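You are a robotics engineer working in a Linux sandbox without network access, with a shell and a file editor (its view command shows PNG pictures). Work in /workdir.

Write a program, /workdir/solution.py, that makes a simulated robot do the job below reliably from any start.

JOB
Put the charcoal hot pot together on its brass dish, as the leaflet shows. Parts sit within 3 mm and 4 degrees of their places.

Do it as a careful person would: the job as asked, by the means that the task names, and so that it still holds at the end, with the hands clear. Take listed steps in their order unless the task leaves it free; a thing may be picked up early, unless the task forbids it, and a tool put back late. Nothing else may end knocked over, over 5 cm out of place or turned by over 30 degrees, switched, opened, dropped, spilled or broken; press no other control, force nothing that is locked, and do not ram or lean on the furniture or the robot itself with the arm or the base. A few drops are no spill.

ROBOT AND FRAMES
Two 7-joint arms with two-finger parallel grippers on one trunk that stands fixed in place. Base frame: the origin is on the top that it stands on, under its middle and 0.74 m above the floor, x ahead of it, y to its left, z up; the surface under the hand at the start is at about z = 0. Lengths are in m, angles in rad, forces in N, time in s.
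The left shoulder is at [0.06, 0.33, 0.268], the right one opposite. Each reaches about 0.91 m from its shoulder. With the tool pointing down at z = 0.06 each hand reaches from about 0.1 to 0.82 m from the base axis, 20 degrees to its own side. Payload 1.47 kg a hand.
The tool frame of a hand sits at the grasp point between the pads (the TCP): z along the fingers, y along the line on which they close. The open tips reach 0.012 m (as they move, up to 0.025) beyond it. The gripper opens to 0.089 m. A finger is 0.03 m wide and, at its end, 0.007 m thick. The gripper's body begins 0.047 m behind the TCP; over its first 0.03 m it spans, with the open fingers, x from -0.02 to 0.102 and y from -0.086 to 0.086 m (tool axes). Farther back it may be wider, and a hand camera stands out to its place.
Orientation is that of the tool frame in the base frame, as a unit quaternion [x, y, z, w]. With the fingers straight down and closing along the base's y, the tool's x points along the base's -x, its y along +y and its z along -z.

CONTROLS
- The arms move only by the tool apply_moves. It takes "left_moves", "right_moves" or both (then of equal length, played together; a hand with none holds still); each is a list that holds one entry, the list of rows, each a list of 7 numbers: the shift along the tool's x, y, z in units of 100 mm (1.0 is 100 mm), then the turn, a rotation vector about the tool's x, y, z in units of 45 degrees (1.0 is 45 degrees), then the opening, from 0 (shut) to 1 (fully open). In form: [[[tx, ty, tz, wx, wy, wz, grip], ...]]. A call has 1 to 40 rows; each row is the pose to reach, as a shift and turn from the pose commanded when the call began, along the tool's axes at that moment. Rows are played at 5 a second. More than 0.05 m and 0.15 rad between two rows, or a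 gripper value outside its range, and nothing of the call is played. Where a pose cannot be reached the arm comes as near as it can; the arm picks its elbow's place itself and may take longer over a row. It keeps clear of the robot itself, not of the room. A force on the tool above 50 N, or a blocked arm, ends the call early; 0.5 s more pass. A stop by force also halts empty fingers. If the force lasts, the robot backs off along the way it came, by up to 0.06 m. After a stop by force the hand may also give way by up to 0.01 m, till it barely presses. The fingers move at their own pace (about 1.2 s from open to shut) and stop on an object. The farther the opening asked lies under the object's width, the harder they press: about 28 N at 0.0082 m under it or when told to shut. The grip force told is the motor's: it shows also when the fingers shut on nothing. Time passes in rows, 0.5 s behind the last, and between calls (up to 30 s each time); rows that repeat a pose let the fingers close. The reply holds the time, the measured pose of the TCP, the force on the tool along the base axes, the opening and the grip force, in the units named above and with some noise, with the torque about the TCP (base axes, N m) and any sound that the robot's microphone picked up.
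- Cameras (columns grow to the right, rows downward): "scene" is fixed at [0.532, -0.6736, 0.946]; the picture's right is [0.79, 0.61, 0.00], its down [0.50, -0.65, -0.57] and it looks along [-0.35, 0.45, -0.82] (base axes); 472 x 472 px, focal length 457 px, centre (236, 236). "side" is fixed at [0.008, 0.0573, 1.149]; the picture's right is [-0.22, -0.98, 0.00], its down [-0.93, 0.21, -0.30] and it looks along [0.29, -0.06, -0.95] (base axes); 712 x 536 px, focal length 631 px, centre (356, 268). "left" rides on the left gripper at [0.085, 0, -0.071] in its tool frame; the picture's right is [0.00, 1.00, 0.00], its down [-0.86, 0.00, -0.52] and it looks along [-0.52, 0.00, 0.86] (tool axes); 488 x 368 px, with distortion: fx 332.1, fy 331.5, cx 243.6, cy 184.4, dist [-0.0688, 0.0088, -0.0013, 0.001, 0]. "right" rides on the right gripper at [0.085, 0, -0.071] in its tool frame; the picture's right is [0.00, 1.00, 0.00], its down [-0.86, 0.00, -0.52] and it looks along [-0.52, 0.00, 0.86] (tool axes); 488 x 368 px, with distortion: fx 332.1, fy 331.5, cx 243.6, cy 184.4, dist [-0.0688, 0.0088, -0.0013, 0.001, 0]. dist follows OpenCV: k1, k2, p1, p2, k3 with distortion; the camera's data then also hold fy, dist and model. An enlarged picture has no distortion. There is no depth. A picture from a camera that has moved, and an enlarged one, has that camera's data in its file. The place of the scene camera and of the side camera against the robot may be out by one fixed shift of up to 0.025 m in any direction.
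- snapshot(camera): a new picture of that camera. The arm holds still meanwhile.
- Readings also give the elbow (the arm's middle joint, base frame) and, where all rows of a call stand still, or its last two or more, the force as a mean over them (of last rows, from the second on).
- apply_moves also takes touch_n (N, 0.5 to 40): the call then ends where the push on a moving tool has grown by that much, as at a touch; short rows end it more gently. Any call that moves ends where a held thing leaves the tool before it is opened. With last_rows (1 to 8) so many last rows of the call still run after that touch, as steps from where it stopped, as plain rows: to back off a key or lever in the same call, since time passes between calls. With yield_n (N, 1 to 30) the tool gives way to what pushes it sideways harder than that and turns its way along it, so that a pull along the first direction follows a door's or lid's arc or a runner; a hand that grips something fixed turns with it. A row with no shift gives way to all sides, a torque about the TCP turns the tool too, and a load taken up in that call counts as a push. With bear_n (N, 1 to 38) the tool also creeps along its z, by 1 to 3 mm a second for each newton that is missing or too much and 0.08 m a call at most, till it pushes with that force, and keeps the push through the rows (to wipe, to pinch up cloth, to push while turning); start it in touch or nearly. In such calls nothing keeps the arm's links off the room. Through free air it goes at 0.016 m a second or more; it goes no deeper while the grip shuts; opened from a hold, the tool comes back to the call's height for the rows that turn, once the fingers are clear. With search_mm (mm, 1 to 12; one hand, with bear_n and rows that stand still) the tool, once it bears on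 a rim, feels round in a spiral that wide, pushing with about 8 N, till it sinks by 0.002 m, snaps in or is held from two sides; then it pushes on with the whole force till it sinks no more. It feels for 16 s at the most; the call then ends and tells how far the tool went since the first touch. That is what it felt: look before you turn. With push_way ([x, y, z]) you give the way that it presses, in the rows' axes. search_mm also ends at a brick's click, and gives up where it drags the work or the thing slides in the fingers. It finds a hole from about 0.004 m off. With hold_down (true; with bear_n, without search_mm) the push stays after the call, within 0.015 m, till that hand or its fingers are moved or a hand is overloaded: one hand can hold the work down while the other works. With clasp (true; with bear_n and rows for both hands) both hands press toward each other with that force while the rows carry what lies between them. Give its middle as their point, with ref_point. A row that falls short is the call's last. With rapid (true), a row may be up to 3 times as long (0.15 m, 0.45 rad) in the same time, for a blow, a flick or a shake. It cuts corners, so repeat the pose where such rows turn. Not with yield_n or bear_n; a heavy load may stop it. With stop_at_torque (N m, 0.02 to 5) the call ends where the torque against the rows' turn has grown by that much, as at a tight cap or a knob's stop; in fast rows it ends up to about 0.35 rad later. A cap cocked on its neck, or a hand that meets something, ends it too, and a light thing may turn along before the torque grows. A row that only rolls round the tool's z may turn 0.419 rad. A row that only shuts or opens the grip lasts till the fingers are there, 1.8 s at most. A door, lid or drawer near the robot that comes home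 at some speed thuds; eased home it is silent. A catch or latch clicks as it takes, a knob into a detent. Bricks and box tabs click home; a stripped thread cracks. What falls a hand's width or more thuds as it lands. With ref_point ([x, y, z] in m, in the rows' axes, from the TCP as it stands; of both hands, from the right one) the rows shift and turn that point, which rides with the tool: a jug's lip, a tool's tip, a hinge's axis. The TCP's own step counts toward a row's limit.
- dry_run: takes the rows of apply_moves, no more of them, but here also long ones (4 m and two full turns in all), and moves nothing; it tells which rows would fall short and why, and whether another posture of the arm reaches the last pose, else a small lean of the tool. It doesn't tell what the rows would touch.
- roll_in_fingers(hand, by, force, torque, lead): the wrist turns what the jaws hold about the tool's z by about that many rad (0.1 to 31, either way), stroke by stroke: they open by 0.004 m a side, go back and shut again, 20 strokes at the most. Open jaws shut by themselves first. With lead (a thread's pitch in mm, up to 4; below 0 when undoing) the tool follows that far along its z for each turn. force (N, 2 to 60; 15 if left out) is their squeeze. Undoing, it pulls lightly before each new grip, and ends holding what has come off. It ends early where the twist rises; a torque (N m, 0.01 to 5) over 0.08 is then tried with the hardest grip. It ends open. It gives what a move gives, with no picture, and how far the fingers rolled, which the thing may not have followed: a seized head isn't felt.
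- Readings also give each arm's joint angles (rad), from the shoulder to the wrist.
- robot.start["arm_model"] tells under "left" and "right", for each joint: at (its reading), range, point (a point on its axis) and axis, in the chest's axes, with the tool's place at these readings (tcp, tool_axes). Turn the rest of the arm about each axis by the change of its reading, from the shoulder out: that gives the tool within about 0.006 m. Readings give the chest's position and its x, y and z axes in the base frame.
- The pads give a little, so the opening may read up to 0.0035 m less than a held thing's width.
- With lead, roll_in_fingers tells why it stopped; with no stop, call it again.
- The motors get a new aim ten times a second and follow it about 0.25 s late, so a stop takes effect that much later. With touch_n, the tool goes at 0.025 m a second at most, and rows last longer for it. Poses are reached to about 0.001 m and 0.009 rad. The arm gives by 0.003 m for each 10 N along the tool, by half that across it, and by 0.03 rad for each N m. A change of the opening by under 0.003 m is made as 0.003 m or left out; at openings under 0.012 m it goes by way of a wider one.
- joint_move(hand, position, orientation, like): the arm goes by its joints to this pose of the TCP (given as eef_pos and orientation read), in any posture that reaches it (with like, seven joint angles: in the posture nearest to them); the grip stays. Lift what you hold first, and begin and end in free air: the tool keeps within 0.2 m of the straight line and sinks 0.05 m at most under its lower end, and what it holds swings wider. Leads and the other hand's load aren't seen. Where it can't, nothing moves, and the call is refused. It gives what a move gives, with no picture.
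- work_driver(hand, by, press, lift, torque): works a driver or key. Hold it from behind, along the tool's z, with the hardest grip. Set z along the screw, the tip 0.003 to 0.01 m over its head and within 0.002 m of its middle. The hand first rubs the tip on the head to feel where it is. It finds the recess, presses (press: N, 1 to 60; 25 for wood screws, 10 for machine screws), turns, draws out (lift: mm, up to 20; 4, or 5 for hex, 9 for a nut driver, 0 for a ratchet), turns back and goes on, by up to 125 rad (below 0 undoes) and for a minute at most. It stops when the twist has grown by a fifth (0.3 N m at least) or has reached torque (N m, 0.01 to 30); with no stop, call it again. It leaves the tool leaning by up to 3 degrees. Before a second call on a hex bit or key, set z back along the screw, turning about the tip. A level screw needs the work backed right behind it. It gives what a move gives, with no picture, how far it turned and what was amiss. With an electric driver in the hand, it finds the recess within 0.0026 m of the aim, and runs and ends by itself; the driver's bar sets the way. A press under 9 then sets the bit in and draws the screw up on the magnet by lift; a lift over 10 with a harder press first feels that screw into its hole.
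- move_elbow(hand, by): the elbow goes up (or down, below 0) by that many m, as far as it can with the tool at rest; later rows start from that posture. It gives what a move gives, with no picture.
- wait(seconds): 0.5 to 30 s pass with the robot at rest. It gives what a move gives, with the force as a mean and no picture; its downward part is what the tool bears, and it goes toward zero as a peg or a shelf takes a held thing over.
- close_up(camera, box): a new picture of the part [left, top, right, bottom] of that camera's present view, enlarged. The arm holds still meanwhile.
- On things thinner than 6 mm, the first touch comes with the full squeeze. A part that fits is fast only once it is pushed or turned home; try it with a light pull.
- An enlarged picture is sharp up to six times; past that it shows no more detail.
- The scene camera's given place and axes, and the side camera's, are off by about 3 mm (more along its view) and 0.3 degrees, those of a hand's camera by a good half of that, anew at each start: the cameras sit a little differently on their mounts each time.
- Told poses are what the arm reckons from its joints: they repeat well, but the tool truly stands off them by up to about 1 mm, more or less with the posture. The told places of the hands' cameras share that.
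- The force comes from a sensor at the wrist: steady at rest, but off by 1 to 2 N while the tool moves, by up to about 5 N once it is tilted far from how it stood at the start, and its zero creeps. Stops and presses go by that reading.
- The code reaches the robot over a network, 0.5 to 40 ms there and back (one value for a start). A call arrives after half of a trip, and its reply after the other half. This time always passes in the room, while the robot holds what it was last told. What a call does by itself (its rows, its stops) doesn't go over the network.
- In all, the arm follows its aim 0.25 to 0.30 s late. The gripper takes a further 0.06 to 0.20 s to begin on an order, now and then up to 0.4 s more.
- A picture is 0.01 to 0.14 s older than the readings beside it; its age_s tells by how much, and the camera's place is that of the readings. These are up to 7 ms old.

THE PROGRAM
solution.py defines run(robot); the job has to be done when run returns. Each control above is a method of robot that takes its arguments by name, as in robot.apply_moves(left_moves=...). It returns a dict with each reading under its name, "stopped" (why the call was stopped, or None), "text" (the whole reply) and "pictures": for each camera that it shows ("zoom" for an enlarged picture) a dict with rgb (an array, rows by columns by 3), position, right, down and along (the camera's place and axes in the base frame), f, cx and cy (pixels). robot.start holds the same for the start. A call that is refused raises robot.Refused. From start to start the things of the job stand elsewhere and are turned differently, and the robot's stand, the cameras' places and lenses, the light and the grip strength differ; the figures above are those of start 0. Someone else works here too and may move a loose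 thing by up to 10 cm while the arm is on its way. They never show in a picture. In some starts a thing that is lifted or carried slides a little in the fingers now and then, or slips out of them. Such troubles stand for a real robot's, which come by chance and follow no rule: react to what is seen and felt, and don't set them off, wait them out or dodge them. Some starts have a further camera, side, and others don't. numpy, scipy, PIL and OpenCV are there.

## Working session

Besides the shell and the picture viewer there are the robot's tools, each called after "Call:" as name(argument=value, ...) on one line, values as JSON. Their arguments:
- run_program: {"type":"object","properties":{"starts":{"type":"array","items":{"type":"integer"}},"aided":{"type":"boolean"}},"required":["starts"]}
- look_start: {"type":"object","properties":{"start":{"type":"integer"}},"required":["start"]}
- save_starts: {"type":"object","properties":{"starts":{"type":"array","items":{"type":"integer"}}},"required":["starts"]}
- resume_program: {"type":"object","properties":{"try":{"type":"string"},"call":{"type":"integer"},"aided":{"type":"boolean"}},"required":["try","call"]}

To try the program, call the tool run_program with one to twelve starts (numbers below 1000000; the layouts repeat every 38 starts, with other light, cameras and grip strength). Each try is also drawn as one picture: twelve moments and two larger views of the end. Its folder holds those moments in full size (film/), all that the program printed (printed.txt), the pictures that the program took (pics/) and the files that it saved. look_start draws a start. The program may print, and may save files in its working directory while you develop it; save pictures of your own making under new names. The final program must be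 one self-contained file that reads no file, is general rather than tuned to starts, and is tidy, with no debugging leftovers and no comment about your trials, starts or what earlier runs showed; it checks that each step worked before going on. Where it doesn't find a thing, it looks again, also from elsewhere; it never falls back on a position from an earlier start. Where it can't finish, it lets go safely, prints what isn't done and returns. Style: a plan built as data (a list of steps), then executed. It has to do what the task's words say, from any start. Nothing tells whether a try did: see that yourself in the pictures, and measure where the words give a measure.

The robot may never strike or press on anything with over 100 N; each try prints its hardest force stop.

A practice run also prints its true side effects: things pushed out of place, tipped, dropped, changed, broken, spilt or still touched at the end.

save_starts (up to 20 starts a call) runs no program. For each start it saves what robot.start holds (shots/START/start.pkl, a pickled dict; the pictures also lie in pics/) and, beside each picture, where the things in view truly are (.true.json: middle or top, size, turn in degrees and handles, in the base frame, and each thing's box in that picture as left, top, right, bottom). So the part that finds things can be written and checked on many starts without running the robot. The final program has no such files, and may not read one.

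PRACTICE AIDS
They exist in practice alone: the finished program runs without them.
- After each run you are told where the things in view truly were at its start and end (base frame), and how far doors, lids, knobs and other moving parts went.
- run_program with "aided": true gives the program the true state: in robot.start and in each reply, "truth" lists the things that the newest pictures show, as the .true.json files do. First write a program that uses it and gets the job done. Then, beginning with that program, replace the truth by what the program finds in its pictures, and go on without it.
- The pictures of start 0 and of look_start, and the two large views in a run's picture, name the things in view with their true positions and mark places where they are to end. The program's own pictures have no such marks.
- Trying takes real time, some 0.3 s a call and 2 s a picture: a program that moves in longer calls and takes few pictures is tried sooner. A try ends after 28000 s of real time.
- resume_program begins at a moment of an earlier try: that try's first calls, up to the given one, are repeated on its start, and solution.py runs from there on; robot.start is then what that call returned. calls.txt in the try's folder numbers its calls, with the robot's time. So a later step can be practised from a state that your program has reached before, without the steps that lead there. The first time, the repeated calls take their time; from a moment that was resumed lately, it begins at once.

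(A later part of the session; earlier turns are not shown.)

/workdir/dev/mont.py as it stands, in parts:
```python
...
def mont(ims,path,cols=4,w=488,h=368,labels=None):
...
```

```bash
cd /workdir; cat dev/s2_vision.py dev/s3_arm.py
```

```text
# ---------------------------------------------------------------- fitting shapes to pictures

def camera_pose(picture):
    pose = np.eye(4)
    pose[:3] = np.c_[picture["right"], picture["down"], picture["along"], picture["position"]]
    return frame(pose[:3, 3], turn_of(pose))


def ramp(value, zero, one):
    return np.clip((value - zero) / (one - zero), 0, 1)


def sample(image, pixels):
    return cv2.remap(image, pixels.astype(np.float32), None, cv2.INTER_LINEAR,
                     borderMode=cv2.BORDER_REPLICATE)


def colour_maps(rgb):
    """How well each pixel suits brass, copper, dark and steel, each from 0 to 1."""
    red, green, blue = cv2.split(cv2.GaussianBlur(rgb.astype(np.float32), (0, 0), 1) + 6)
    redness, yellowness = np.log(red / green), np.log(green / blue)
    brass = ramp(yellowness, 0.45, 0.75) * ramp(yellowness - 1.3 * redness, 0, 0.25)
    copper = ramp(redness, 0.38, 0.55) * ramp(yellowness - 1.3 * redness, 0.15, -0.1)
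    dark = ramp(red, 150, 110) * ramp(redness + yellowness, 0.65, 0.4)
    steel = ramp(green, 45, 85) * ramp(redness + yellowness, 0.75, 0.45)
    return cv2.merge([brass, copper, dark, steel])


class View:
    """An undistorted picture, with the poses of its camera and of the hand that bears it."""

    def __init__(self, picture, camera, tool, opening):
        self.rgb, self.focal = picture["rgb"], picture["f"]
        self.centre = np.array([picture["cx"], picture["cy"]]) - 0.5
        self.size = np.array(self.rgb.shape[1::-1])
        self.camera, self.tool = camera, tool
        self.fingers = fingers(tool, opening)
        self.colours = colour_maps(self.rgb)
        self.pyramid = [cv2.GaussianBlur(np.sqrt(self.rgb.astype(np.float32) + 5), (0, 0), 0.7)]
        for _ in range(3):
            self.pyramid.append(cv2.pyrDown(self.pyramid[-1]))

    @property
    def eye(self):
        return self.camera[:3, 3]

    def project(self, points):
        local = (points - self.eye) @ self.camera[:3, :3]
        return local[..., :2] / np.maximum(local[..., 2:], 0.01) * self.focal + self.centre

    def sees(self, points, blockers=()):
        pixels = self.project(points)
        seen = ((pixels > 3) & (pixels < self.size - 4)).all(1)
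        for shape, pose in [*self.fingers, *blockers]:
            into = inverse(pose)
            seen[seen] = ~shape.hides(apply(into, points[seen]), apply(into, self.eye))
        return seen

    def edges_of(self, body, blockers):
        """The body's edge samples that show in this view, in its own frame."""
        edges = body.shape.edges_from(apply(inverse(body.pose), self.eye))
        return edges[self.sees(apply(body.pose, edges[:, :3]), blockers)]

    def match(self, edges, spread):
        """Seek picture edges across the samples: gives normals, offsets (pixels) and weights."""
        level = int(np.clip(np.log2(spread / 2), 0, 3))
        pixels = self.project(edges[:, :3])
        along = unit(self.project(edges[:, :3] + 1e-5 * edges[:, 3:]) - pixels)
        normals = along[:, ::-1] * (1, -1)
        reach = int(2.5 * spread / 2 ** level + 2)
        steps = np.arange(-reach, reach + 0.1, 0.5)
        strip = pixels[:, None] / 2 ** level + steps[:, None] * normals[:, None]
        shades = sum(sample(self.pyramid[level], strip + k * along[:, None]) for k in (-1.5, 0, 1.5)) / 3
        slope = length(shades[:, 2:] - shades[:, :-2])
        before, here, after = slope[:, :-2], slope[:, 1:-1], slope[:, 2:]
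        peak = (here > before) & (here >= after)
        between = peak * 0.25 * (before - after) / np.minimum(before - 2 * here + after, -1e-6)
        offsets = (steps[2:-2] + between) * 2 ** level
        votes = peak * here ** 2 / (here ** 2 + 0.25 ** 2) * np.exp(-0.5 * (offsets / spread) ** 2)
        return normals, (votes * offsets).sum(1) / (votes.sum(1) + 1e-9), votes.max(1)

    def colour_match(self, body, blockers):
        """How well the picture suits the body's colour at each skin sample that shows."""
        shape, pose = body
        every = len(shape.skin) // 400 + 1
        skin, colours = shape.skin[::every], shape.colours[::every]
        seen = ~shape.hides(skin, apply(inverse(pose), self.eye))
        seen[seen] = self.sees(apply(pose, skin[seen]), blockers)
        column, row = np.round(self.project(apply(pose, skin[seen]))).astype(int).T
        return self.colours[row, column, colours[seen]]


# How far a fit may take a pose from its guess: x, y, z, tilt about x and y, yaw.
FREE = np.array([0.02, 0.02, 0.01, 0.3, 0.3, 0.3])
LEVEL = np.array([0.02, 0.02, 0.2 * MM, 0.002, 0.002, 0.1])
CONVINCING = 0.45  # the least quality of a fit that is believed


def fit(body, views, blockers=(), spread=4 * MM, slack=FREE, rounds=14):
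    """Move the body until its edges lie on those of the pictures, from `spread` away at most."""
    shape, pose = body
    gone = np.zeros(6)
    for turn in range(rounds):
        if turn % 5 == 0:
            shown = [(view, view.edges_of(Body(shape, pose), blockers)) for view in views]
        middle = apply(pose, shape.middle)
        normal_matrix, pull = np.diag(slack ** -2.0), -gone / slack ** 2
        for view, local in shown:
            if len(local) < 12:
                continue
            edges = moved_edges(pose, local)
            widest = max(spread * view.focal / length(middle - view.eye), 1.0)
            width = widest * (0.8 / widest) ** min(1, turn / (rounds - 3))
            normals, offsets, weights = view.match(edges, width)
            points = edges[:, :3]
            flow = (view.project(points + 1e-5 * np.eye(3)[:, None]) - view.project(points)) / 1e-5
            by_shift = (flow * normals).sum(2).T
            jacobian = np.c_[by_shift, np.cross(points - middle, by_shift)]
            weights = weights / (weights + 0.3) / (2.5 * width) ** 2
            normal_matrix += jacobian.T @ (jacobian * weights[:, None])
            pull += jacobian.T @ (weights * offsets)
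        step = np.linalg.solve(normal_matrix, pull)
        gone += step
        pose = frame(middle + step[:3], step[3:]) @ frame(-middle) @ pose
    return Body(shape, pose)


def quality(body, views, blockers=()):
    """How well edges and colours bear out that the body is there, from 0 to 1."""
    edge_votes, colour_votes = [np.zeros(8)], [np.zeros(2)]
    for view in views:
        edges = view.edges_of(body, blockers)
        if len(edges):
            width = max(0.7, 0.3 * MM * view.focal / length(middle_of(body) - view.eye))
            edge_votes.append(view.match(moved_edges(body.pose, edges), width)[2])
            colour_votes.append(view.colour_match(body, blockers))
    return np.concatenate(edge_votes).mean() * ramp(np.concatenate(colour_votes).mean(), 0.1, 0.65)


def best_turn(body, views, blockers=()):
    """The body, turned about its axis so that its handles, knobs, fins or corners match."""
    shape, pose = body
    if not shape.fold:
        return body
    turns = np.arange(0, 2 * np.pi / shape.fold, 5 * DEG)
    scores = np.zeros(len(turns))
    for view in views:
        if not view.sees(middle_of(body)[None])[0]:
            continue
        width = max(1.0, 1.2 * MM * view.focal / length(middle_of(body) - view.eye))
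        edges = shape.edges_from(UP if apply(inverse(pose), view.eye)[2] > 0 else -UP)
        edges = edges[np.abs((edges[:, :2] * edges[:, 3:5]).sum(1)) > 1e-4]
        for k, turn in enumerate(turns):
            scores[k] += view.match(moved_edges(pose @ spun(turn), edges), width)[2].sum()
    peaks = np.flatnonzero((scores >= np.roll(scores, 1)) & (scores >= np.roll(scores, -1)))
    rivals = [fit(Body(shape, pose @ spun(turns[k])), views, blockers, 2 * MM, rounds=7)
              for k in sorted(peaks, key=lambda k: -scores[k])[:2]]
    return max(rivals, key=lambda rival: quality(rival, views, blockers))


def best_fit(body, views, blockers=(), scatter=5 * MM):
    """Fit from several guesses about the given one; gives the quality and body of the best."""
    middle = middle_of(body)
    guesses = [np.eye(4)] + [frame(scatter * heading(a)) for a in around(4)]
    guesses += [frame(middle, 30 * scatter * heading(a)) @ frame(-middle) for a in around(4)]
    fits = [fit(body, views, blockers, 1.5 * MM)]
    fits += [fit(Body(body.shape, guess @ body.pose), views, blockers, 3 * MM) for guess in guesses]
    return max(((quality(found, views, blockers), found) for found in fits), key=lambda pair: pair[0])


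@lru_cache(maxsize=None)
def template(shape, tilt, direction, turn):
    """A shape's edges and colours as seen from above when it rests in that attitude."""
    pose = frame(turn=tilt * heading(direction)) @ spun(turn) @ frame(-shape.middle)
    pose[2, 3] -= apply(pose, shape.cloud)[:, 2].min()
    eye = apply(inverse(pose), 0.45 * UP)
    edges = moved_edges(pose, shape.edges_from(eye))
    edges = edges[np.abs(edges[:, 5]) < 0.8]
    picked = np.linspace(0, len(shape.skin) - 1, 300).astype(int)
    picked = picked[~shape.hides(shape.skin[picked], eye)]
    return pose, edges[::len(edges) // 160 + 1], apply(pose, shape.skin[picked]), shape.colours[picked]


def attitudes(shape, tilts):
    for tilt in tilts:
        directions = around(max(1, round(16 * np.sin(tilt * DEG))))
        turns = around(3) / 6 if shape is BRIQUETTE else [0.0]
        yield from itertools.product([tilt * DEG], directions, turns)


class Sweep:
    """Edges and colours of several views, laid over each other on level planes above the table."""
    CELL, LAYER, MARGIN = 3 * MM, 8 * MM, 40

    def __init__(self, views, low, high):
        self.views = views
        self.origin = np.array(low) - self.MARGIN * self.CELL
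        self.cells = ((np.array(high) - low) / self.CELL).astype(int)
        self.size = self.cells + 2 * self.MARGIN
        self.plans = [self.from_above(view) for view in views]
        self.layers = {}

    def from_above(self, view):
        """The view laid on the table: edge direction (2), colours (4) and where it shows (1)."""
        x, y = np.meshgrid(*[(np.arange(3 * count) - 1) * self.CELL / 3 for count in self.size])
        pixels = view.project(np.stack([x + self.origin[0], y + self.origin[1], 0 * x], -1))
        free = np.zeros(view.size[::-1], np.float32)
        free[4:-4, 4:-4] = 1
        for finger in view.fingers:
            for solid in finger.shape.solids:
                outline = view.project(apply(finger.pose, solid.edges[:, :3])).astype(np.int32)
                cv2.fillConvexPoly(free, cv2.convexHull(outline), 0)
        free = sample(cv2.erode(free, np.ones((11, 11))), pixels)
        shades = sample(view.pyramid[0], pixels)
        dx, dy = (cv2.Sobel(shades, -1, *order, scale=1 / 8) for order in ((1, 0), (0, 1)))
        xx, yy, xy = (dx * dx).sum(2), (dy * dy).sum(2), (dx * dy).sum(2)
        direction = np.dstack([xx - yy, 2 * xy]) / (xx + yy + 0.25 ** 2)[..., None]
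        plan = np.dstack([cv2.GaussianBlur(direction, (0, 0), 1.2), sample(view.colours, pixels),
                          np.ones_like(free)]) * free[..., None]
        return cv2.resize(plan, tuple(self.size), interpolation=cv2.INTER_AREA)

    def layer(self, index):
        if index not in self.layers:
            total = 0
            for view, plan in zip(self.views, self.plans):
                share = index * self.LAYER / view.eye[2]
                warp = np.c_[np.eye(2) * (1 - share), share * (view.eye[:2] - self.origin) / self.CELL]
                total = total + cv2.warpAffine(plan, warp, tuple(self.size))
            self.layers[index] = np.moveaxis(total[..., :6] / (total[..., 6:] + 0.15), 2, 0).copy()
        return self.layers[index]

    def under(self, point):
        """What the views show at this offset from every place of the searched area."""
        column, row = np.round(point[:2] / self.CELL).astype(int) + self.MARGIN
        layer = self.layer(round(point[2] / self.LAYER))
        return layer[:, row:row + self.cells[1], column:column + self.cells[0]]

    def guesses(self, shape, attitude, floor):
        """The likeliest places of the shape in one attitude, as pairs of score and body."""
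        pose, edges, skin, colours = template(shape, *attitude)
        edge_score, colour_score = np.zeros((2, *self.cells[::-1]), np.float32)
        for edge in edges:
            maps, angle = self.under(edge[:3] + floor * UP), 2 * bearing(edge[3:])
            edge_score -= cv2.addWeighted(maps[0], np.cos(angle), maps[1], np.sin(angle), 0)
        for point, colour in zip(skin, colours):
            colour_score += self.under(point + floor * UP)[2 + colour]
        score = edge_score / len(edges) * ramp(colour_score / len(skin), 0.1, 0.7)
        for _ in range(3):
            _, best, _, cell = cv2.minMaxLoc(score)
            place = self.origin + (np.array(cell) + self.MARGIN) * self.CELL
            yield best, Body(shape, frame((*place, floor)) @ pose)
            cv2.circle(score, cell, 5, -1, -1)

    def find(self, shape, others, tilts, floors=(5 * MM,), tries=5):
        """Search for a shape clear of the other bodies; gives the best quality and body."""
        guesses = [guess for attitude in attitudes(shape, tilts) for floor in floors
                   for guess in self.guesses(shape, attitude, floor)]
        ranked = (body for _, body in sorted(guesses, key=lambda pair: -pair[0])
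                  if not overlaps(body, others))
        best = (0.0, None)
        for body in itertools.islice(ranked, tries):
            views = [view for view in self.views if view.sees(cloud_of(body)[::20]).mean() > 0.3]
            body = best_turn(fit(body, views, others, 3 * MM, rounds=10), views, others)
            if not overlaps(body, others):
                best = max(best, (quality(body, views, others), body), key=lambda pair: pair[0])
        return best


def overlaps(body, others):
    """Whether a body would stick in the table or in another body."""
    points = cloud_of(body)[::3]
    if points[:, 2].min() < -8 * MM:
        return True
    return any((shape.distance(apply(inverse(pose), points)) < 0).mean() > 0.1 for shape, pose in others
               if length(middle_of(body) - apply(pose, shape.middle)) < body.shape.bound + shape.bound)


# ---------------------------------------------------------------- one arm

class Arm:
    """Moves one hand and takes pictures with its camera."""

    def __init__(self, robot, name):
        self.robot, self.name = robot, name
        self.side = 1 if name == "left" else -1
        start = robot.start
        self.shoulder = np.add(start["arm_model"][name]["point"][0], start["chest position"])
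        self.asked_opening = FULL_OPENING
        self.read(start)
        self.lens = start["pictures"][name]
        self.mount = inverse(self.pose) @ camera_pose(self.lens)
        self.correction = np.eye(4)

    def read(self, reply):
        turn = Rotation.from_quat(reply[self.name + "_orientation"]).as_rotvec()
        self.pose = frame(reply[self.name + "_eef_pos"], turn)
        self.opening = reply[self.name + "_opening"]
        self.elbow = np.array(reply[self.name + "_elbow"])
        return reply

    def polar(self, pose):
        """Radius, bearing and height about the shoulder; the wrist's turn; the tool's lean."""
        out = pose[:3, 3] - self.shoulder
        lean = swing(-UP, pose[:3, 2])
        yaw = bearing((frame(turn=-lean) @ pose)[:3, 0])
        return np.r_[length(out[:2]), bearing(out), pose[2, 3], wrap(yaw - bearing(out)), lean[:2]]

    def from_polar(self, values):
        radius, angle, z, turn, *lean = values
        position = np.r_[self.shoulder[:2], z] + radius * heading(angle)
        return frame(position, lean + [0]) @ spun(angle + turn) @ FLIP

    def strain(self, pose):
        """How awkward a tool pose is for the arm: about 0 at ease, infinite out of reach."""
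        axis = pose[:3, 2]
        flange = pose[:3, 3] - 0.266 * axis - self.shoulder
        out = unit(flange * (1, 1, 0))
        wrist = flange - 0.076 * unit(out - (out @ axis) * axis)
        turn = abs(self.polar(pose)[3])
        if length(wrist) < 0.115 or wrist @ out < 0.06 or length(wrist) > 0.635 or turn > 2.75:
            return np.inf
        return (0.05 * turn + 2 * max(0, turn - 2.2) + 20 * max(0, 0.14 - wrist @ out)
                + 20 * max(0, length(wrist) - 0.59))

    def arc(self, start, end, step=0.04):
        """Poses from one to another that go round the shoulder and spare the wrist's stop."""
        first, last = self.polar(start), self.polar(end)
        change = last - first
        way = length([change[0], change[1] * max(first[0], last[0]), change[2]])
        turn = abs(change[1] + change[3]) + length(change[4:])
        count = int(max(way, 0.3 * turn) / step) + 1
        return [self.from_polar(first + change * (k + 1) / count) for k in range(count)]

    def rows(self, poses):
        rows, turn = [], np.zeros(3)
        for pose in poses:
            step = inverse(self.pose) @ pose
            short = turn_of(step)
            turn = min(short, short - 2 * np.pi * unit(short), key=lambda t: length(t - turn))
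            rows.append(np.r_[step[:3, 3] / 0.1, turn / (np.pi / 4),
                              self.asked_opening / FULL_OPENING].tolist())
        return {self.name + "_moves": [rows]}

    def can_follow(self, goals):
        """Ask the robot whether the hand can pass through these poses from where it is."""
        legs = zip([self.pose] + goals, goals)
        poses = [pose for start, end in legs for pose in self.arc(start, end, 0.15)]
        try:
            return "fall short" not in self.robot.dry_run(**self.rows(poses[:40]))["text"]
        except self.robot.Refused:
            return False

    def play(self, poses, **guard):
        """Pass through the poses; tells why the arm stopped on the way, if it did."""
        for first in range(0, len(poses), 20):
            try:
                reply = self.read(self.robot.apply_moves(**self.rows(poses[first:first + 20]), **guard))
            except self.robot.Refused as refusal:
                return str(refusal)
            if reply["stopped"]:
                return reply["stopped"]
        return None

    def follow(self, poses):
        """Move through free air and come to rest."""
        stopped = self.play(poses + poses[-1:])
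        miss = inverse(self.pose) @ poses[-1]
        if stopped or length(miss[:3, 3]) > 6 * MM or length(turn_of(miss)) > 3 * DEG:
            raise Trouble(f"the {self.name} hand did not get there: {stopped or 'it fell short'}")

    def go(self, goal, step=0.04):
        self.follow(self.arc(self.pose, goal, step))

    def feel(self, goal, force, step):
        """Move slowly toward a pose; tells whether the hand met something."""
        return self.play(self.arc(self.pose, goal, step), touch_n=force) is not None

    def grip(self, opening):
        self.asked_opening = float(np.clip(opening, 0, FULL_OPENING))
        self.play([self.pose] * 3)

    def raise_elbow(self):
        """Bring the elbow back over the arm if turning the wrist has swung it aside."""
        flange = self.pose[:3, 3] - 0.266 * self.pose[:3, 2] - self.shoulder
        if abs((self.elbow - self.shoulder) @ unit(np.cross(UP, flange))) > 0.08:
            try:
                self.read(self.robot.move_elbow(hand=self.name, by=0.3))
            except self.robot.Refused:
                pass

    def look(self, points=None):
        """A picture of the whole field of view, or one enlarged around the points."""
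        size = np.array(self.lens["rgb"].shape[1::-1])
        low, high = np.zeros(2), size
        if points is not None:
            local = apply(inverse(self.pose @ self.mount), points)
            pixels = (local[:, :2] / np.maximum(local[:, 2:], 0.02) * self.lens["f"]
                      + (self.lens["cx"], self.lens["cy"]))
            low, high = np.clip(pixels.min(0) - 16, 0, size), np.clip(pixels.max(0) + 16, 0, size)
            half = size / 2 * max(((high - low) / size).max(), 0.2)
            centre = np.clip((low + high) / 2, half, size - half)
            low, high = centre - half, centre + half
        box = [int(round(value)) for value in (*low, *high)]
        picture = self.robot.close_up(camera=self.name, box=box)["pictures"]["zoom"]
        told = camera_pose(picture)
        tool = told @ inverse(self.mount)
        return View(picture, told @ self.correction, tool, self.opening)
```

```bash
cd /workdir; cat dev/lib.py dev/mont.py dev/test_survey.py dev/t_survey.py dev/s2_stub.py
```

```text
import os
os.environ['OMP_NUM_THREADS']=os.environ['OPENBLAS_NUM_THREADS']='1'
for _f in ('s0_head','s1_shapes','s2_vision','s3_arm','s4_job'):
    if os.path.exists(f'/workdir/dev/{_f}.py'): exec(compile(open(f'/workdir/dev/{_f}.py').read(),f'/workdir/dev/{_f}.py','exec'))
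import pickle,glob,time,sys,json
from mont import mont
TN={'brass dish':DISH,'ash pan':PAN,'brass fire stand':STAND,'iron grate':GRATE,'charcoal briquette':BRIQUETTE,'copper hot pot':POT,'broth divider':DIVIDER,'copper ring lid':LID,'chimney pipe':PIPE,'damper cap':CAP}
NT={v:k for k,v in TN.items()}
def mkview(d): return View(d['picture'],d['pose'],d['tool'],d['opening'])
def err(body,t):
    c=apply(body.pose,body.shape.middle+[0,0.0183*(body.shape is DIVIDER),0])
    f=body.shape.fold
    return ((c-t['centre'])*1000).round(1),round(tilt_of(body.pose)/DEG-t['tilt'],1),round(wrap(bearing(body.pose[:3,0])/DEG-t['yaw'],360/f),1) if f else 0
def draw(view,bodies,blockers=()):
    im=view.rgb.copy()
    for b in bodies:
        e=view.edges_of(b,blockers)
        if len(e)==0: continue
        e=moved_edges(b.pose,e);w=view.match(e,1)[2]
        for (x,y),q in zip(view.project(e[:,:3]),w): im[int(round(y)),int(round(x))]=(0,255,0) if q>.3 else (0,60,255)
    return im
import numpy as np,cv2
def mont(ims,path,cols=4,w=488,h=368,labels=None):
    out=[]
    for i,im in enumerate(ims):
        k=min(w/im.shape[1],h/im.shape[0]);t=cv2.resize(np.ascontiguousarray(im[...,::-1]),None,fx=k,fy=k,interpolation=cv2.INTER_AREA)[:h,:w]
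        c=np.zeros((h,w,3),np.uint8);c[:t.shape[0],:t.shape[1]]=t
        cv2.putText(c,str(labels[i] if labels else i),(4,16),0,0.5,(0,0,255),2);out.append(c)
    while len(out)%cols: out.append(out[0]*0)
    cv2.imwrite(path,np.vstack([np.hstack(out[i:i+cols]) for i in range(0,len(out),cols)]))
from lib import *
Q={s:[] for s in NT}
for f in sorted(glob.glob('../runs/00[78]*/survey.pkl')):
    V,T=pickle.load(open(f,'rb'));t0=time.time()
    V=[mkview(v) for v in V];sw=Sweep(V,(0.06,-0.78),(0.6,0.72));t1=time.time()
    found=[];out=[]
    for s in (DISH,POT,LID,STAND,GRATE,CAP,BRIQUETTE,PIPE,PAN,DIVIDER):
        q,b=sw.find(s,found,(0,),tries=3)
        if q<0.5 or s is PIPE:
            q2,b2=sw.find(s,found,(22,65,90),tries=4);out.append(f'[{s.name} {q:.2f} {q2:.2f}]')
            if q2>q:q,b=q2,b2
        if b is None: out.append(s.name+' NONE');continue
        found.append(b);e=err(b,T[NT[s]]);Q[s].append(round(float(q),2))
        if length(e[0])>4 or abs(e[1])>3 or abs(e[2])>4: out.append(f'{s.name} {q:.2f} {e[0]} {e[1]} {e[2]}')
    print(f.split('/')[2],f'{t1-t0:.1f} {time.time()-t1:.1f}',out)
for s in Q: print(s.name,Q[s])
import pickle,time
def run(robot):
    t0=time.time()
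    T={t['name']:t for t in robot.start['truth']}
    arms=[Arm(robot,'left'),Arm(robot,'right')]
    print([a.mount.round(4)[:3,3] for a in arms])
    V=[]
    for a in arms:
        a.go(frame(UP*(0.34-a.pose[2,3]))@a.pose)
        a.go(a.from_polar(np.r_[a.polar(pointing_down((0.42,0.6*a.side,0.34),0))[:3],a.polar(a.pose)[3:]]))
        a.go(pointing_down((0.42,0.6*a.side,0.34),0,0.3))
        e=a.elbow;a.raise_elbow();print(e,a.elbow)
    for a in arms:
        for y in (0.6,0.43,0.26,0.09):
            a.go(pointing_down((0.42,y*a.side,0.34),0,0.3));V.append(a.look())
            T.update({t['name']:t for t in robot.wait(seconds=0.5).get('truth',[])})
        a.go(pointing_down((0.42,0.4*a.side,0.34),0,0.3))
    pickle.dump((V,T),open('survey.pkl','wb'));print(time.time()-t0)
def camera_pose(picture):
    pose = np.eye(4)
    pose[:3] = np.c_[picture["right"], picture["down"], picture["along"], picture["position"]]
    return frame(pose[:3, 3], turn_of(pose))
def View(picture,pose,tool,opening): return dict(picture=dict(picture),pose=pose,tool=tool,opening=opening)
```

```bash
cd /workdir/dev; cat > v1.py <<'E'
from lib import *
for st in ('008_start18','008_start5'):
    V,T=pickle.load(open(f'../runs/{st}/survey.pkl','rb'))
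    mont([v['picture']['rgb'] for v in V],f'/tmp/{st}.png',cols=4)
    print(V[0]['picture']['rgb'].shape, V[0]['picture']['f'])
print(T)
E
python v1.py; ls ../runs/003_start0/pics
```

```text
(372, 488, 3) 312.4
(372, 488, 3) 312.4
{'brass dish': {'name': 'brass dish', 'centre': [0.385, 0.0, 0.01], 'size': [0.168, 0.168, 0.019], 'yaw': 155.0, 'tilt': 0, 'foot_top_z': [0.0, 0.019]}, 'ash pan': {'name': 'ash pan', 'centre': [0.164, 0.201, 0.018], 'size': [0.071, 0.071, 0.026], 'yaw': 83.0, 'tilt': 9, 'foot_top_z': [-0.001, 0.037]}, 'brass fire stand': {'name': 'brass fire stand', 'centre': [0.217, 0.347, 0.041], 'size': [0.101, 0.101, 0.062], 'yaw': 125.0, 'tilt': 0, 'foot_top_z': [0.01, 0.072]}, 'iron grate': {'name': 'iron grate', 'centre': [0.153, -0.201, 0.02], 'size': [0.09, 0.09, 0.03], 'yaw': 25.0, 'tilt': 7, 'foot_top_z': [-0.002, 0.042]}, 'charcoal briquette': {'name': 'charcoal briquette', 'centre': [0.326, 0.196, 0.03], 'size': [0.041, 0.047, 0.04], 'yaw': -134.0, 'tilt': 0, 'foot_top_z': [0.01, 0.05]}, 'copper hot pot': {'name': 'copper hot pot', 'centre': [0.455, 0.418, 0.07], 'size': [0.215, 0.17, 0.12], 'yaw': -91.0, 'tilt': 0, 'foot_top_z': [0.01, 0.13]}, 'broth divider': {'name': 'broth divider', 'centre': [0.221, -0.423, 0.031], 'size': [0.14, 0.124, 0.046], 'yaw': -113.0, 'tilt': 7, 'foot_top_z': [-0.002, 0.065]}, 'copper ring lid': {'name': 'copper ring lid', 'centre': [0.475, -0.453, 0.029], 'size': [0.174, 0.174, 0.043], 'yaw': 109.0, 'tilt': 5, 'foot_top_z': [-0.003, 0.061]}, 'chimney pipe': {'name': 'chimney pipe', 'centre': [0.488, 0.211, 0.036], 'size': [0.057, 0.057, 0.052], 'yaw': 20.0, 'tilt': 0, 'foot_top_z': [0.01, 0.062]}, 'damper cap': {'name': 'damper cap', 'centre': [0.454, -0.193, 0.027], 'size': [0.054, 0.054, 0.033], 'yaw': -89.0, 'tilt':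 0, 'foot_top_z': [0.01, 0.043]}, 'red towel': {'name': 'red towel', 'centre': [0.171, 0.767, 0.023], 'corners': [[0.101, 0.731, 0.038], [0.152, 0.652, 0.001], [0.276, 0.821, 0.01], [0.176, 0.879, 0.002]], 'top_z': 0.07, 'own_corners': [[0.176, 0.879, 0.002], [0.113, 0.752, 0.002], [0.152, 0.652, 0.001], [0.255, 0.827, 0.001]], 'lies_open': 0.23}, 'bamboo tray': {'name': 'bamboo tray', 'centre': [0.528, 0.7, 0.011], 'size': [0.2, 0.26, 0.022], 'yaw': -90.0, 'tilt': 0, 'foot_top_z': [0.0, 0.022]}, 'hot pot leaflet': {'name': 'hot pot leaflet', 'centre': [0.647, 0.078, 0.133], 'size': [0.42, 0.193, 0.265], 'yaw': -89.0, 'tilt': 0, 'foot_top_z': [0.0, 0.265]}, 'white board': {'name': 'white board', 'centre': [0.352, 0.342, 0.005], 'size': [0.32, 0.32, 0.01], 'yaw': -88.0, 'tilt': 0, 'foot_top_z': [0.0, 0.01]}, 'cream board': {'name': 'cream board', 'centre': [0.346, -0.315, 0.005], 'size': [0.32, 0.32, 0.01], 'yaw': -94.0, 'tilt': 0, 'foot_top_z': [0.0, 0.01]}}
000_left.json
000_left.png
000_right.json
000_right.png
000_scene.json
000_scene.png
000_side.json
000_side.png
001_zoom.json
001_zoom.png
002_zoom.json
002_zoom.png
003_zoom.json
003_zoom.png
004_zoom.json
004_zoom.png
005_zoom.json
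005_zoom.png
```

View /tmp/008_start18.png

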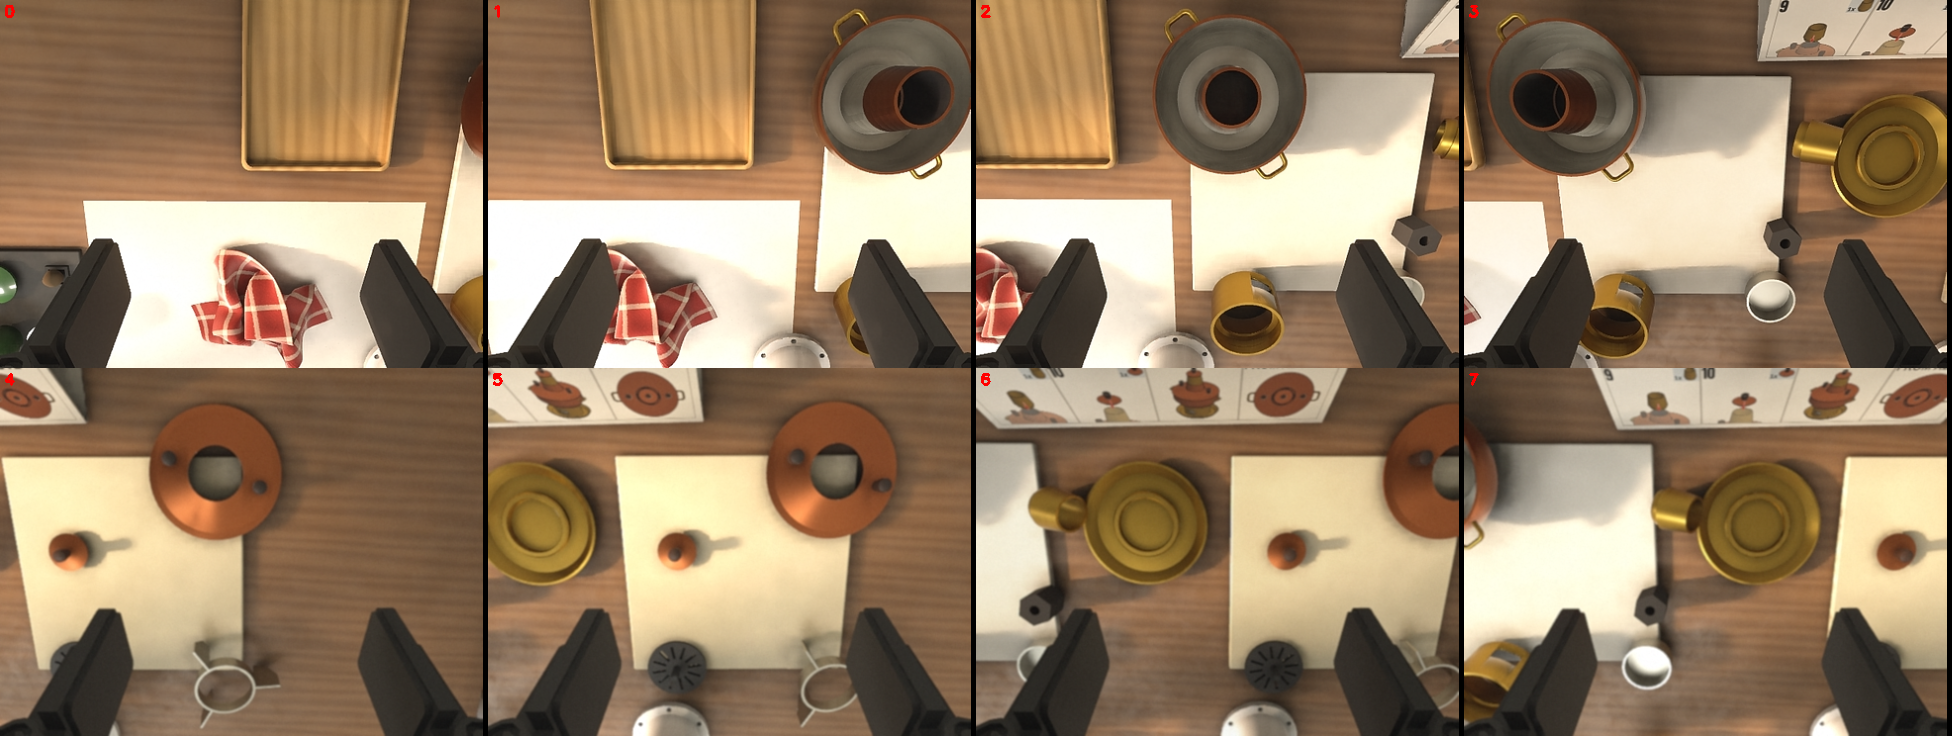

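View /workdir/start0/pics/000_scene.png

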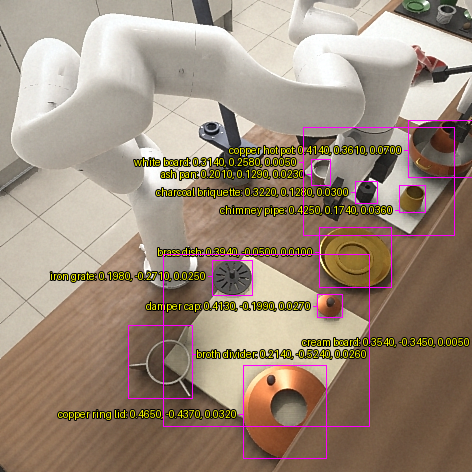

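```bash
cd /workdir/dev; python -c "
from mont import *
ims=[cv2.imread(f'../runs/003_start0/pics/00{i}_zoom.png')[...,::-1] for i in range(1,6)]
print([i.shape for i in ims])
mont(ims,'/tmp/leaf.png',cols=3,w=660,h=500)"
```

```text
[(536, 712, 3), (536, 712, 3), (536, 712, 3), (536, 712, 3), (536, 712, 3)]
```

View /tmp/leaf.png

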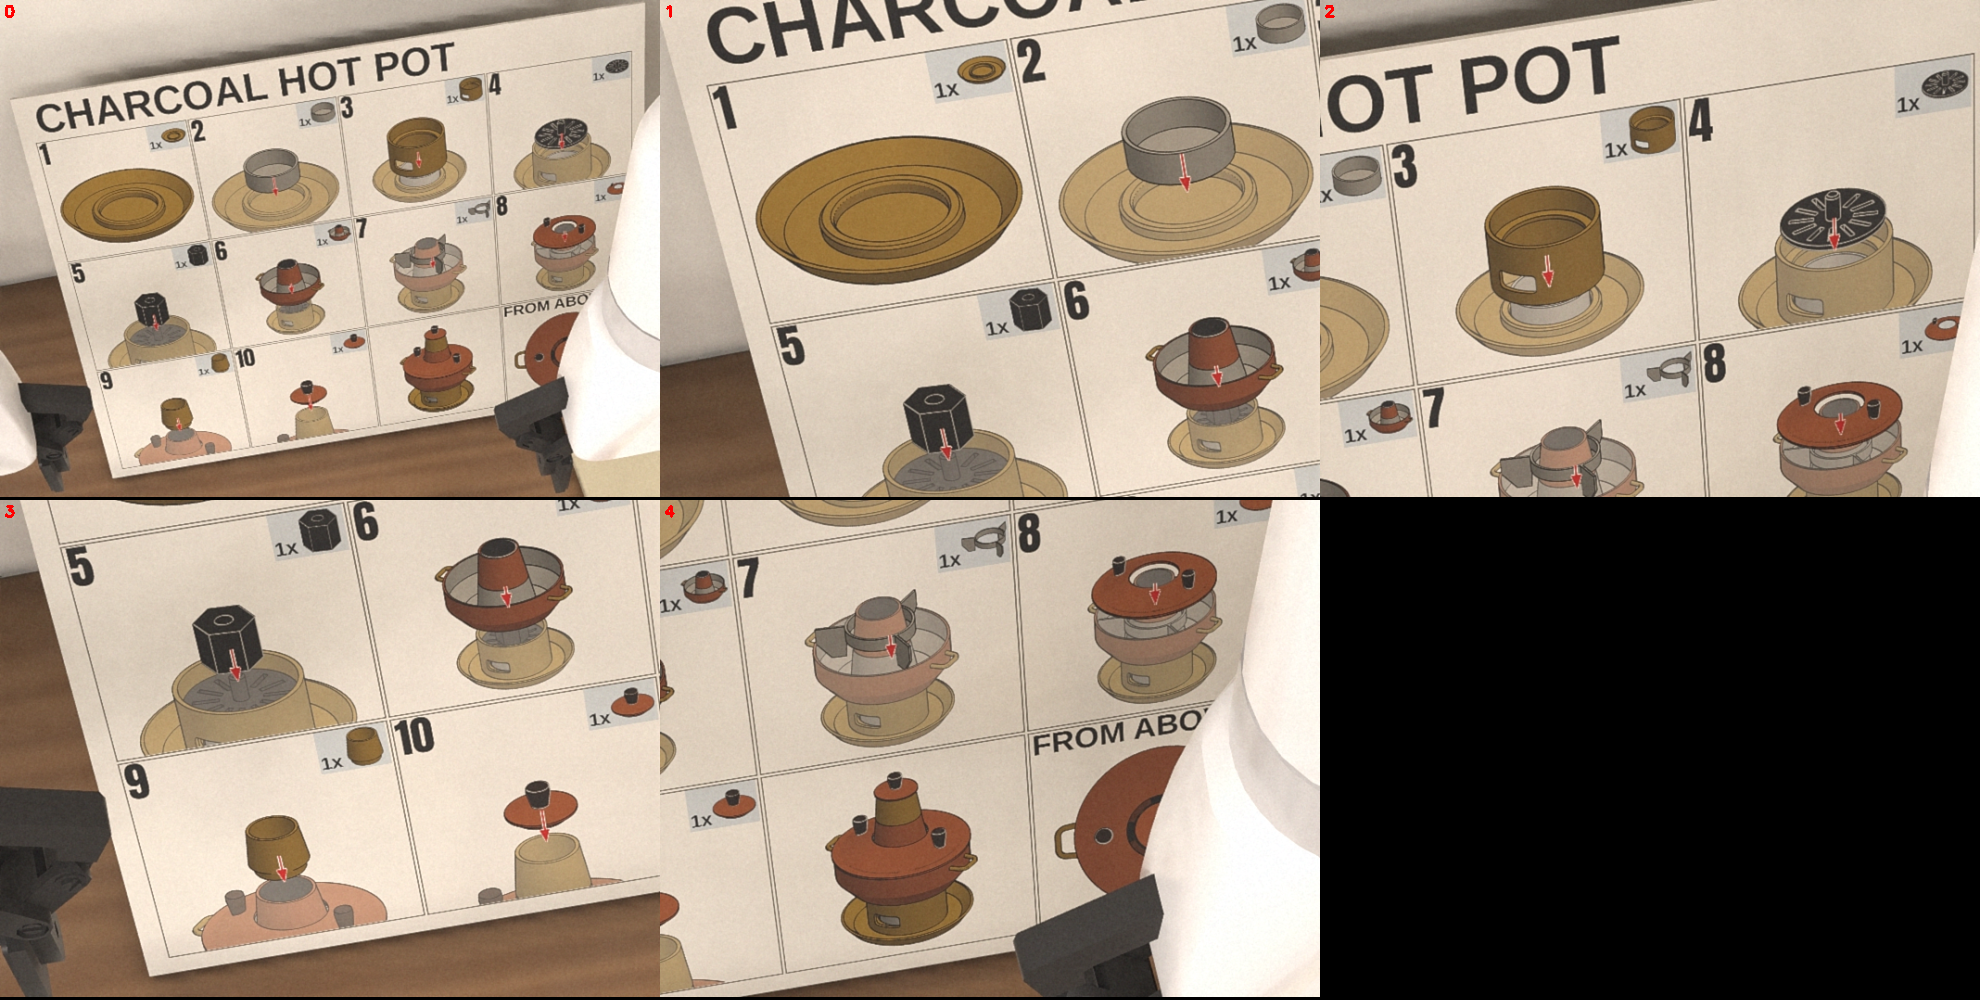

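```bash
cd /workdir/dev; cat > v2.py <<'E'
from lib import *
for f in ('005_start4','006_start21'):
    D=pickle.load(open(f'../runs/{f}/data.pkl','rb'))
    print(type(D),len(D))
    if isinstance(D,dict):
        for k,v in D.items(): print(k,type(v),len(v))
    else:
        for d in D[:3]: print(type(d),list(d.keys()) if isinstance(d,dict) else [type(x) for x in d][:5])
E
python v2.py; sed -n 1,43p base0.py
```

```text
<class 'list'> 40
<class 'dict'> ['name', 'hand', 'pic', 'zoom', 'p', 'R', 'truth', 'box']
<class 'dict'> ['name', 'hand', 'pic', 'zoom', 'p', 'R', 'truth', 'box']
<class 'dict'> ['name', 'hand', 'pic', 'zoom', 'p', 'R', 'truth', 'box']
<class 'list'> 37
<class 'dict'> ['name', 'tag', 'hand', 'pic', 'zoom', 'p', 'R', 'w', 'truth']
<class 'dict'> ['name', 'tag', 'hand', 'pic', 'zoom', 'p', 'R', 'w', 'truth']
<class 'dict'> ['name', 'tag', 'hand', 'pic', 'zoom', 'p', 'R', 'w', 'truth']
import numpy as np, pickle, time
from scipy.spatial.transform import Rotation as Rot
SH={'left':np.array([0.06,0.33]),'right':np.array([0.06,-0.33])}
def wrap(a): return (a+np.pi)%(2*np.pi)-np.pi
def down(yaw,pitch=0): return Rot.from_euler('z',yaw).as_matrix()@np.diag([1.,-1,-1])@Rot.from_euler('y',pitch).as_matrix()
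class Arm:
    def __init__(s,robot,name):
        s.robot=robot;s.name=name;s.read(robot.start);s.grip=1
    def read(s,r):
        s.last=r
        if s.name+'_eef_pos' in r:
            s.p=np.array(r[s.name+'_eef_pos']);s.R=Rot.from_quat(r[s.name+'_orientation']).as_matrix();s.q=r[s.name+'_joint angles']
        return r
    def az(s,p): d=p[:2]-SH[s.name];return np.arctan2(d[1],d[0])
    def polar(s,p,R):
        d=p[:2]-SH[s.name];a=np.arctan2(d[1],d[0])
        ax=np.cross([0,0,-1],R[:,2]);n=np.linalg.norm(ax)
        sw=ax/max(n,1e-9)*np.arctan2(n,-R[2,2])
        R0=Rot.from_rotvec(-sw).as_matrix()@R
        return np.array([np.hypot(*d),a,p[2],wrap(np.arctan2(R0[1,0],R0[0,0])-a),sw[0],sw[1]])
    def unpolar(s,v):
        return np.r_[SH[s.name]+v[0]*np.array([np.cos(v[1]),np.sin(v[1])]),v[2]],Rot.from_rotvec([v[4],v[5],0]).as_matrix()@down(v[1]+v[3])
    def row(s,p,R,g): return [float(x) for x in np.r_[s.R.T@(p-s.p)*10,Rot.from_matrix(s.R.T@R).as_rotvec()/(np.pi/4),g]]
    def play(s,poses,**k):
        for i in range(0,len(poses),12 if not k else 40):
            r=s.read(s.robot.apply_moves(**{s.name+'_moves':[[s.row(p,R,s.grip) for p,R in poses[i:i+(12 if not k else 40)]]]},**k))
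            if r['stopped']: print('STOP',r['stopped']);break
        return r
    def go(s,p,R,step=0.04,**k):
        p=np.array(p,float)
        a,b=s.polar(s.p,s.R),s.polar(p,R);d=b-a
        n=int(max(np.linalg.norm([d[0],d[1]*max(a[0],b[0]),d[2]])/step,(abs(d[1]+d[3])+np.hypot(d[4],d[5]))/0.13))+1
        r=s.play([s.unpolar(a+d*(i+1)/n) for i in range(n)],**k)
        if np.linalg.norm(s.p-p)>0.003: print(s.name,'go',p.round(3),'err',((s.p-p)*1000).round(1),np.degrees(Rot.from_matrix(s.R.T@R).magnitude()).round(2),'q',s.q,'t',r['time'])
        return r
    def hold(s,w):
        s.grip=w/0.089;r=s.play([(s.p,s.R)]);print('grip',r[s.name+'_opening'],r[s.name+'_grasp_force'],r[s.name+'_ft_force']);return r
    def view(s,c,rel,dist,pitch=0):
        c=np.array(c);R=down(s.az(c)+rel,pitch)
        return s.go(c-R@(np.array([0.085,0,-0.071])+dist*np.array([-0.35,0,0.937])),R)
def proj(pic,X):
    d=np.array(X)-pic['position'];z=d@pic['along']
    return np.array([pic['cx']+pic['f']*(d@pic['right'])/z,pic['cy']+pic['f']*(d@pic['down'])/z]),z
```

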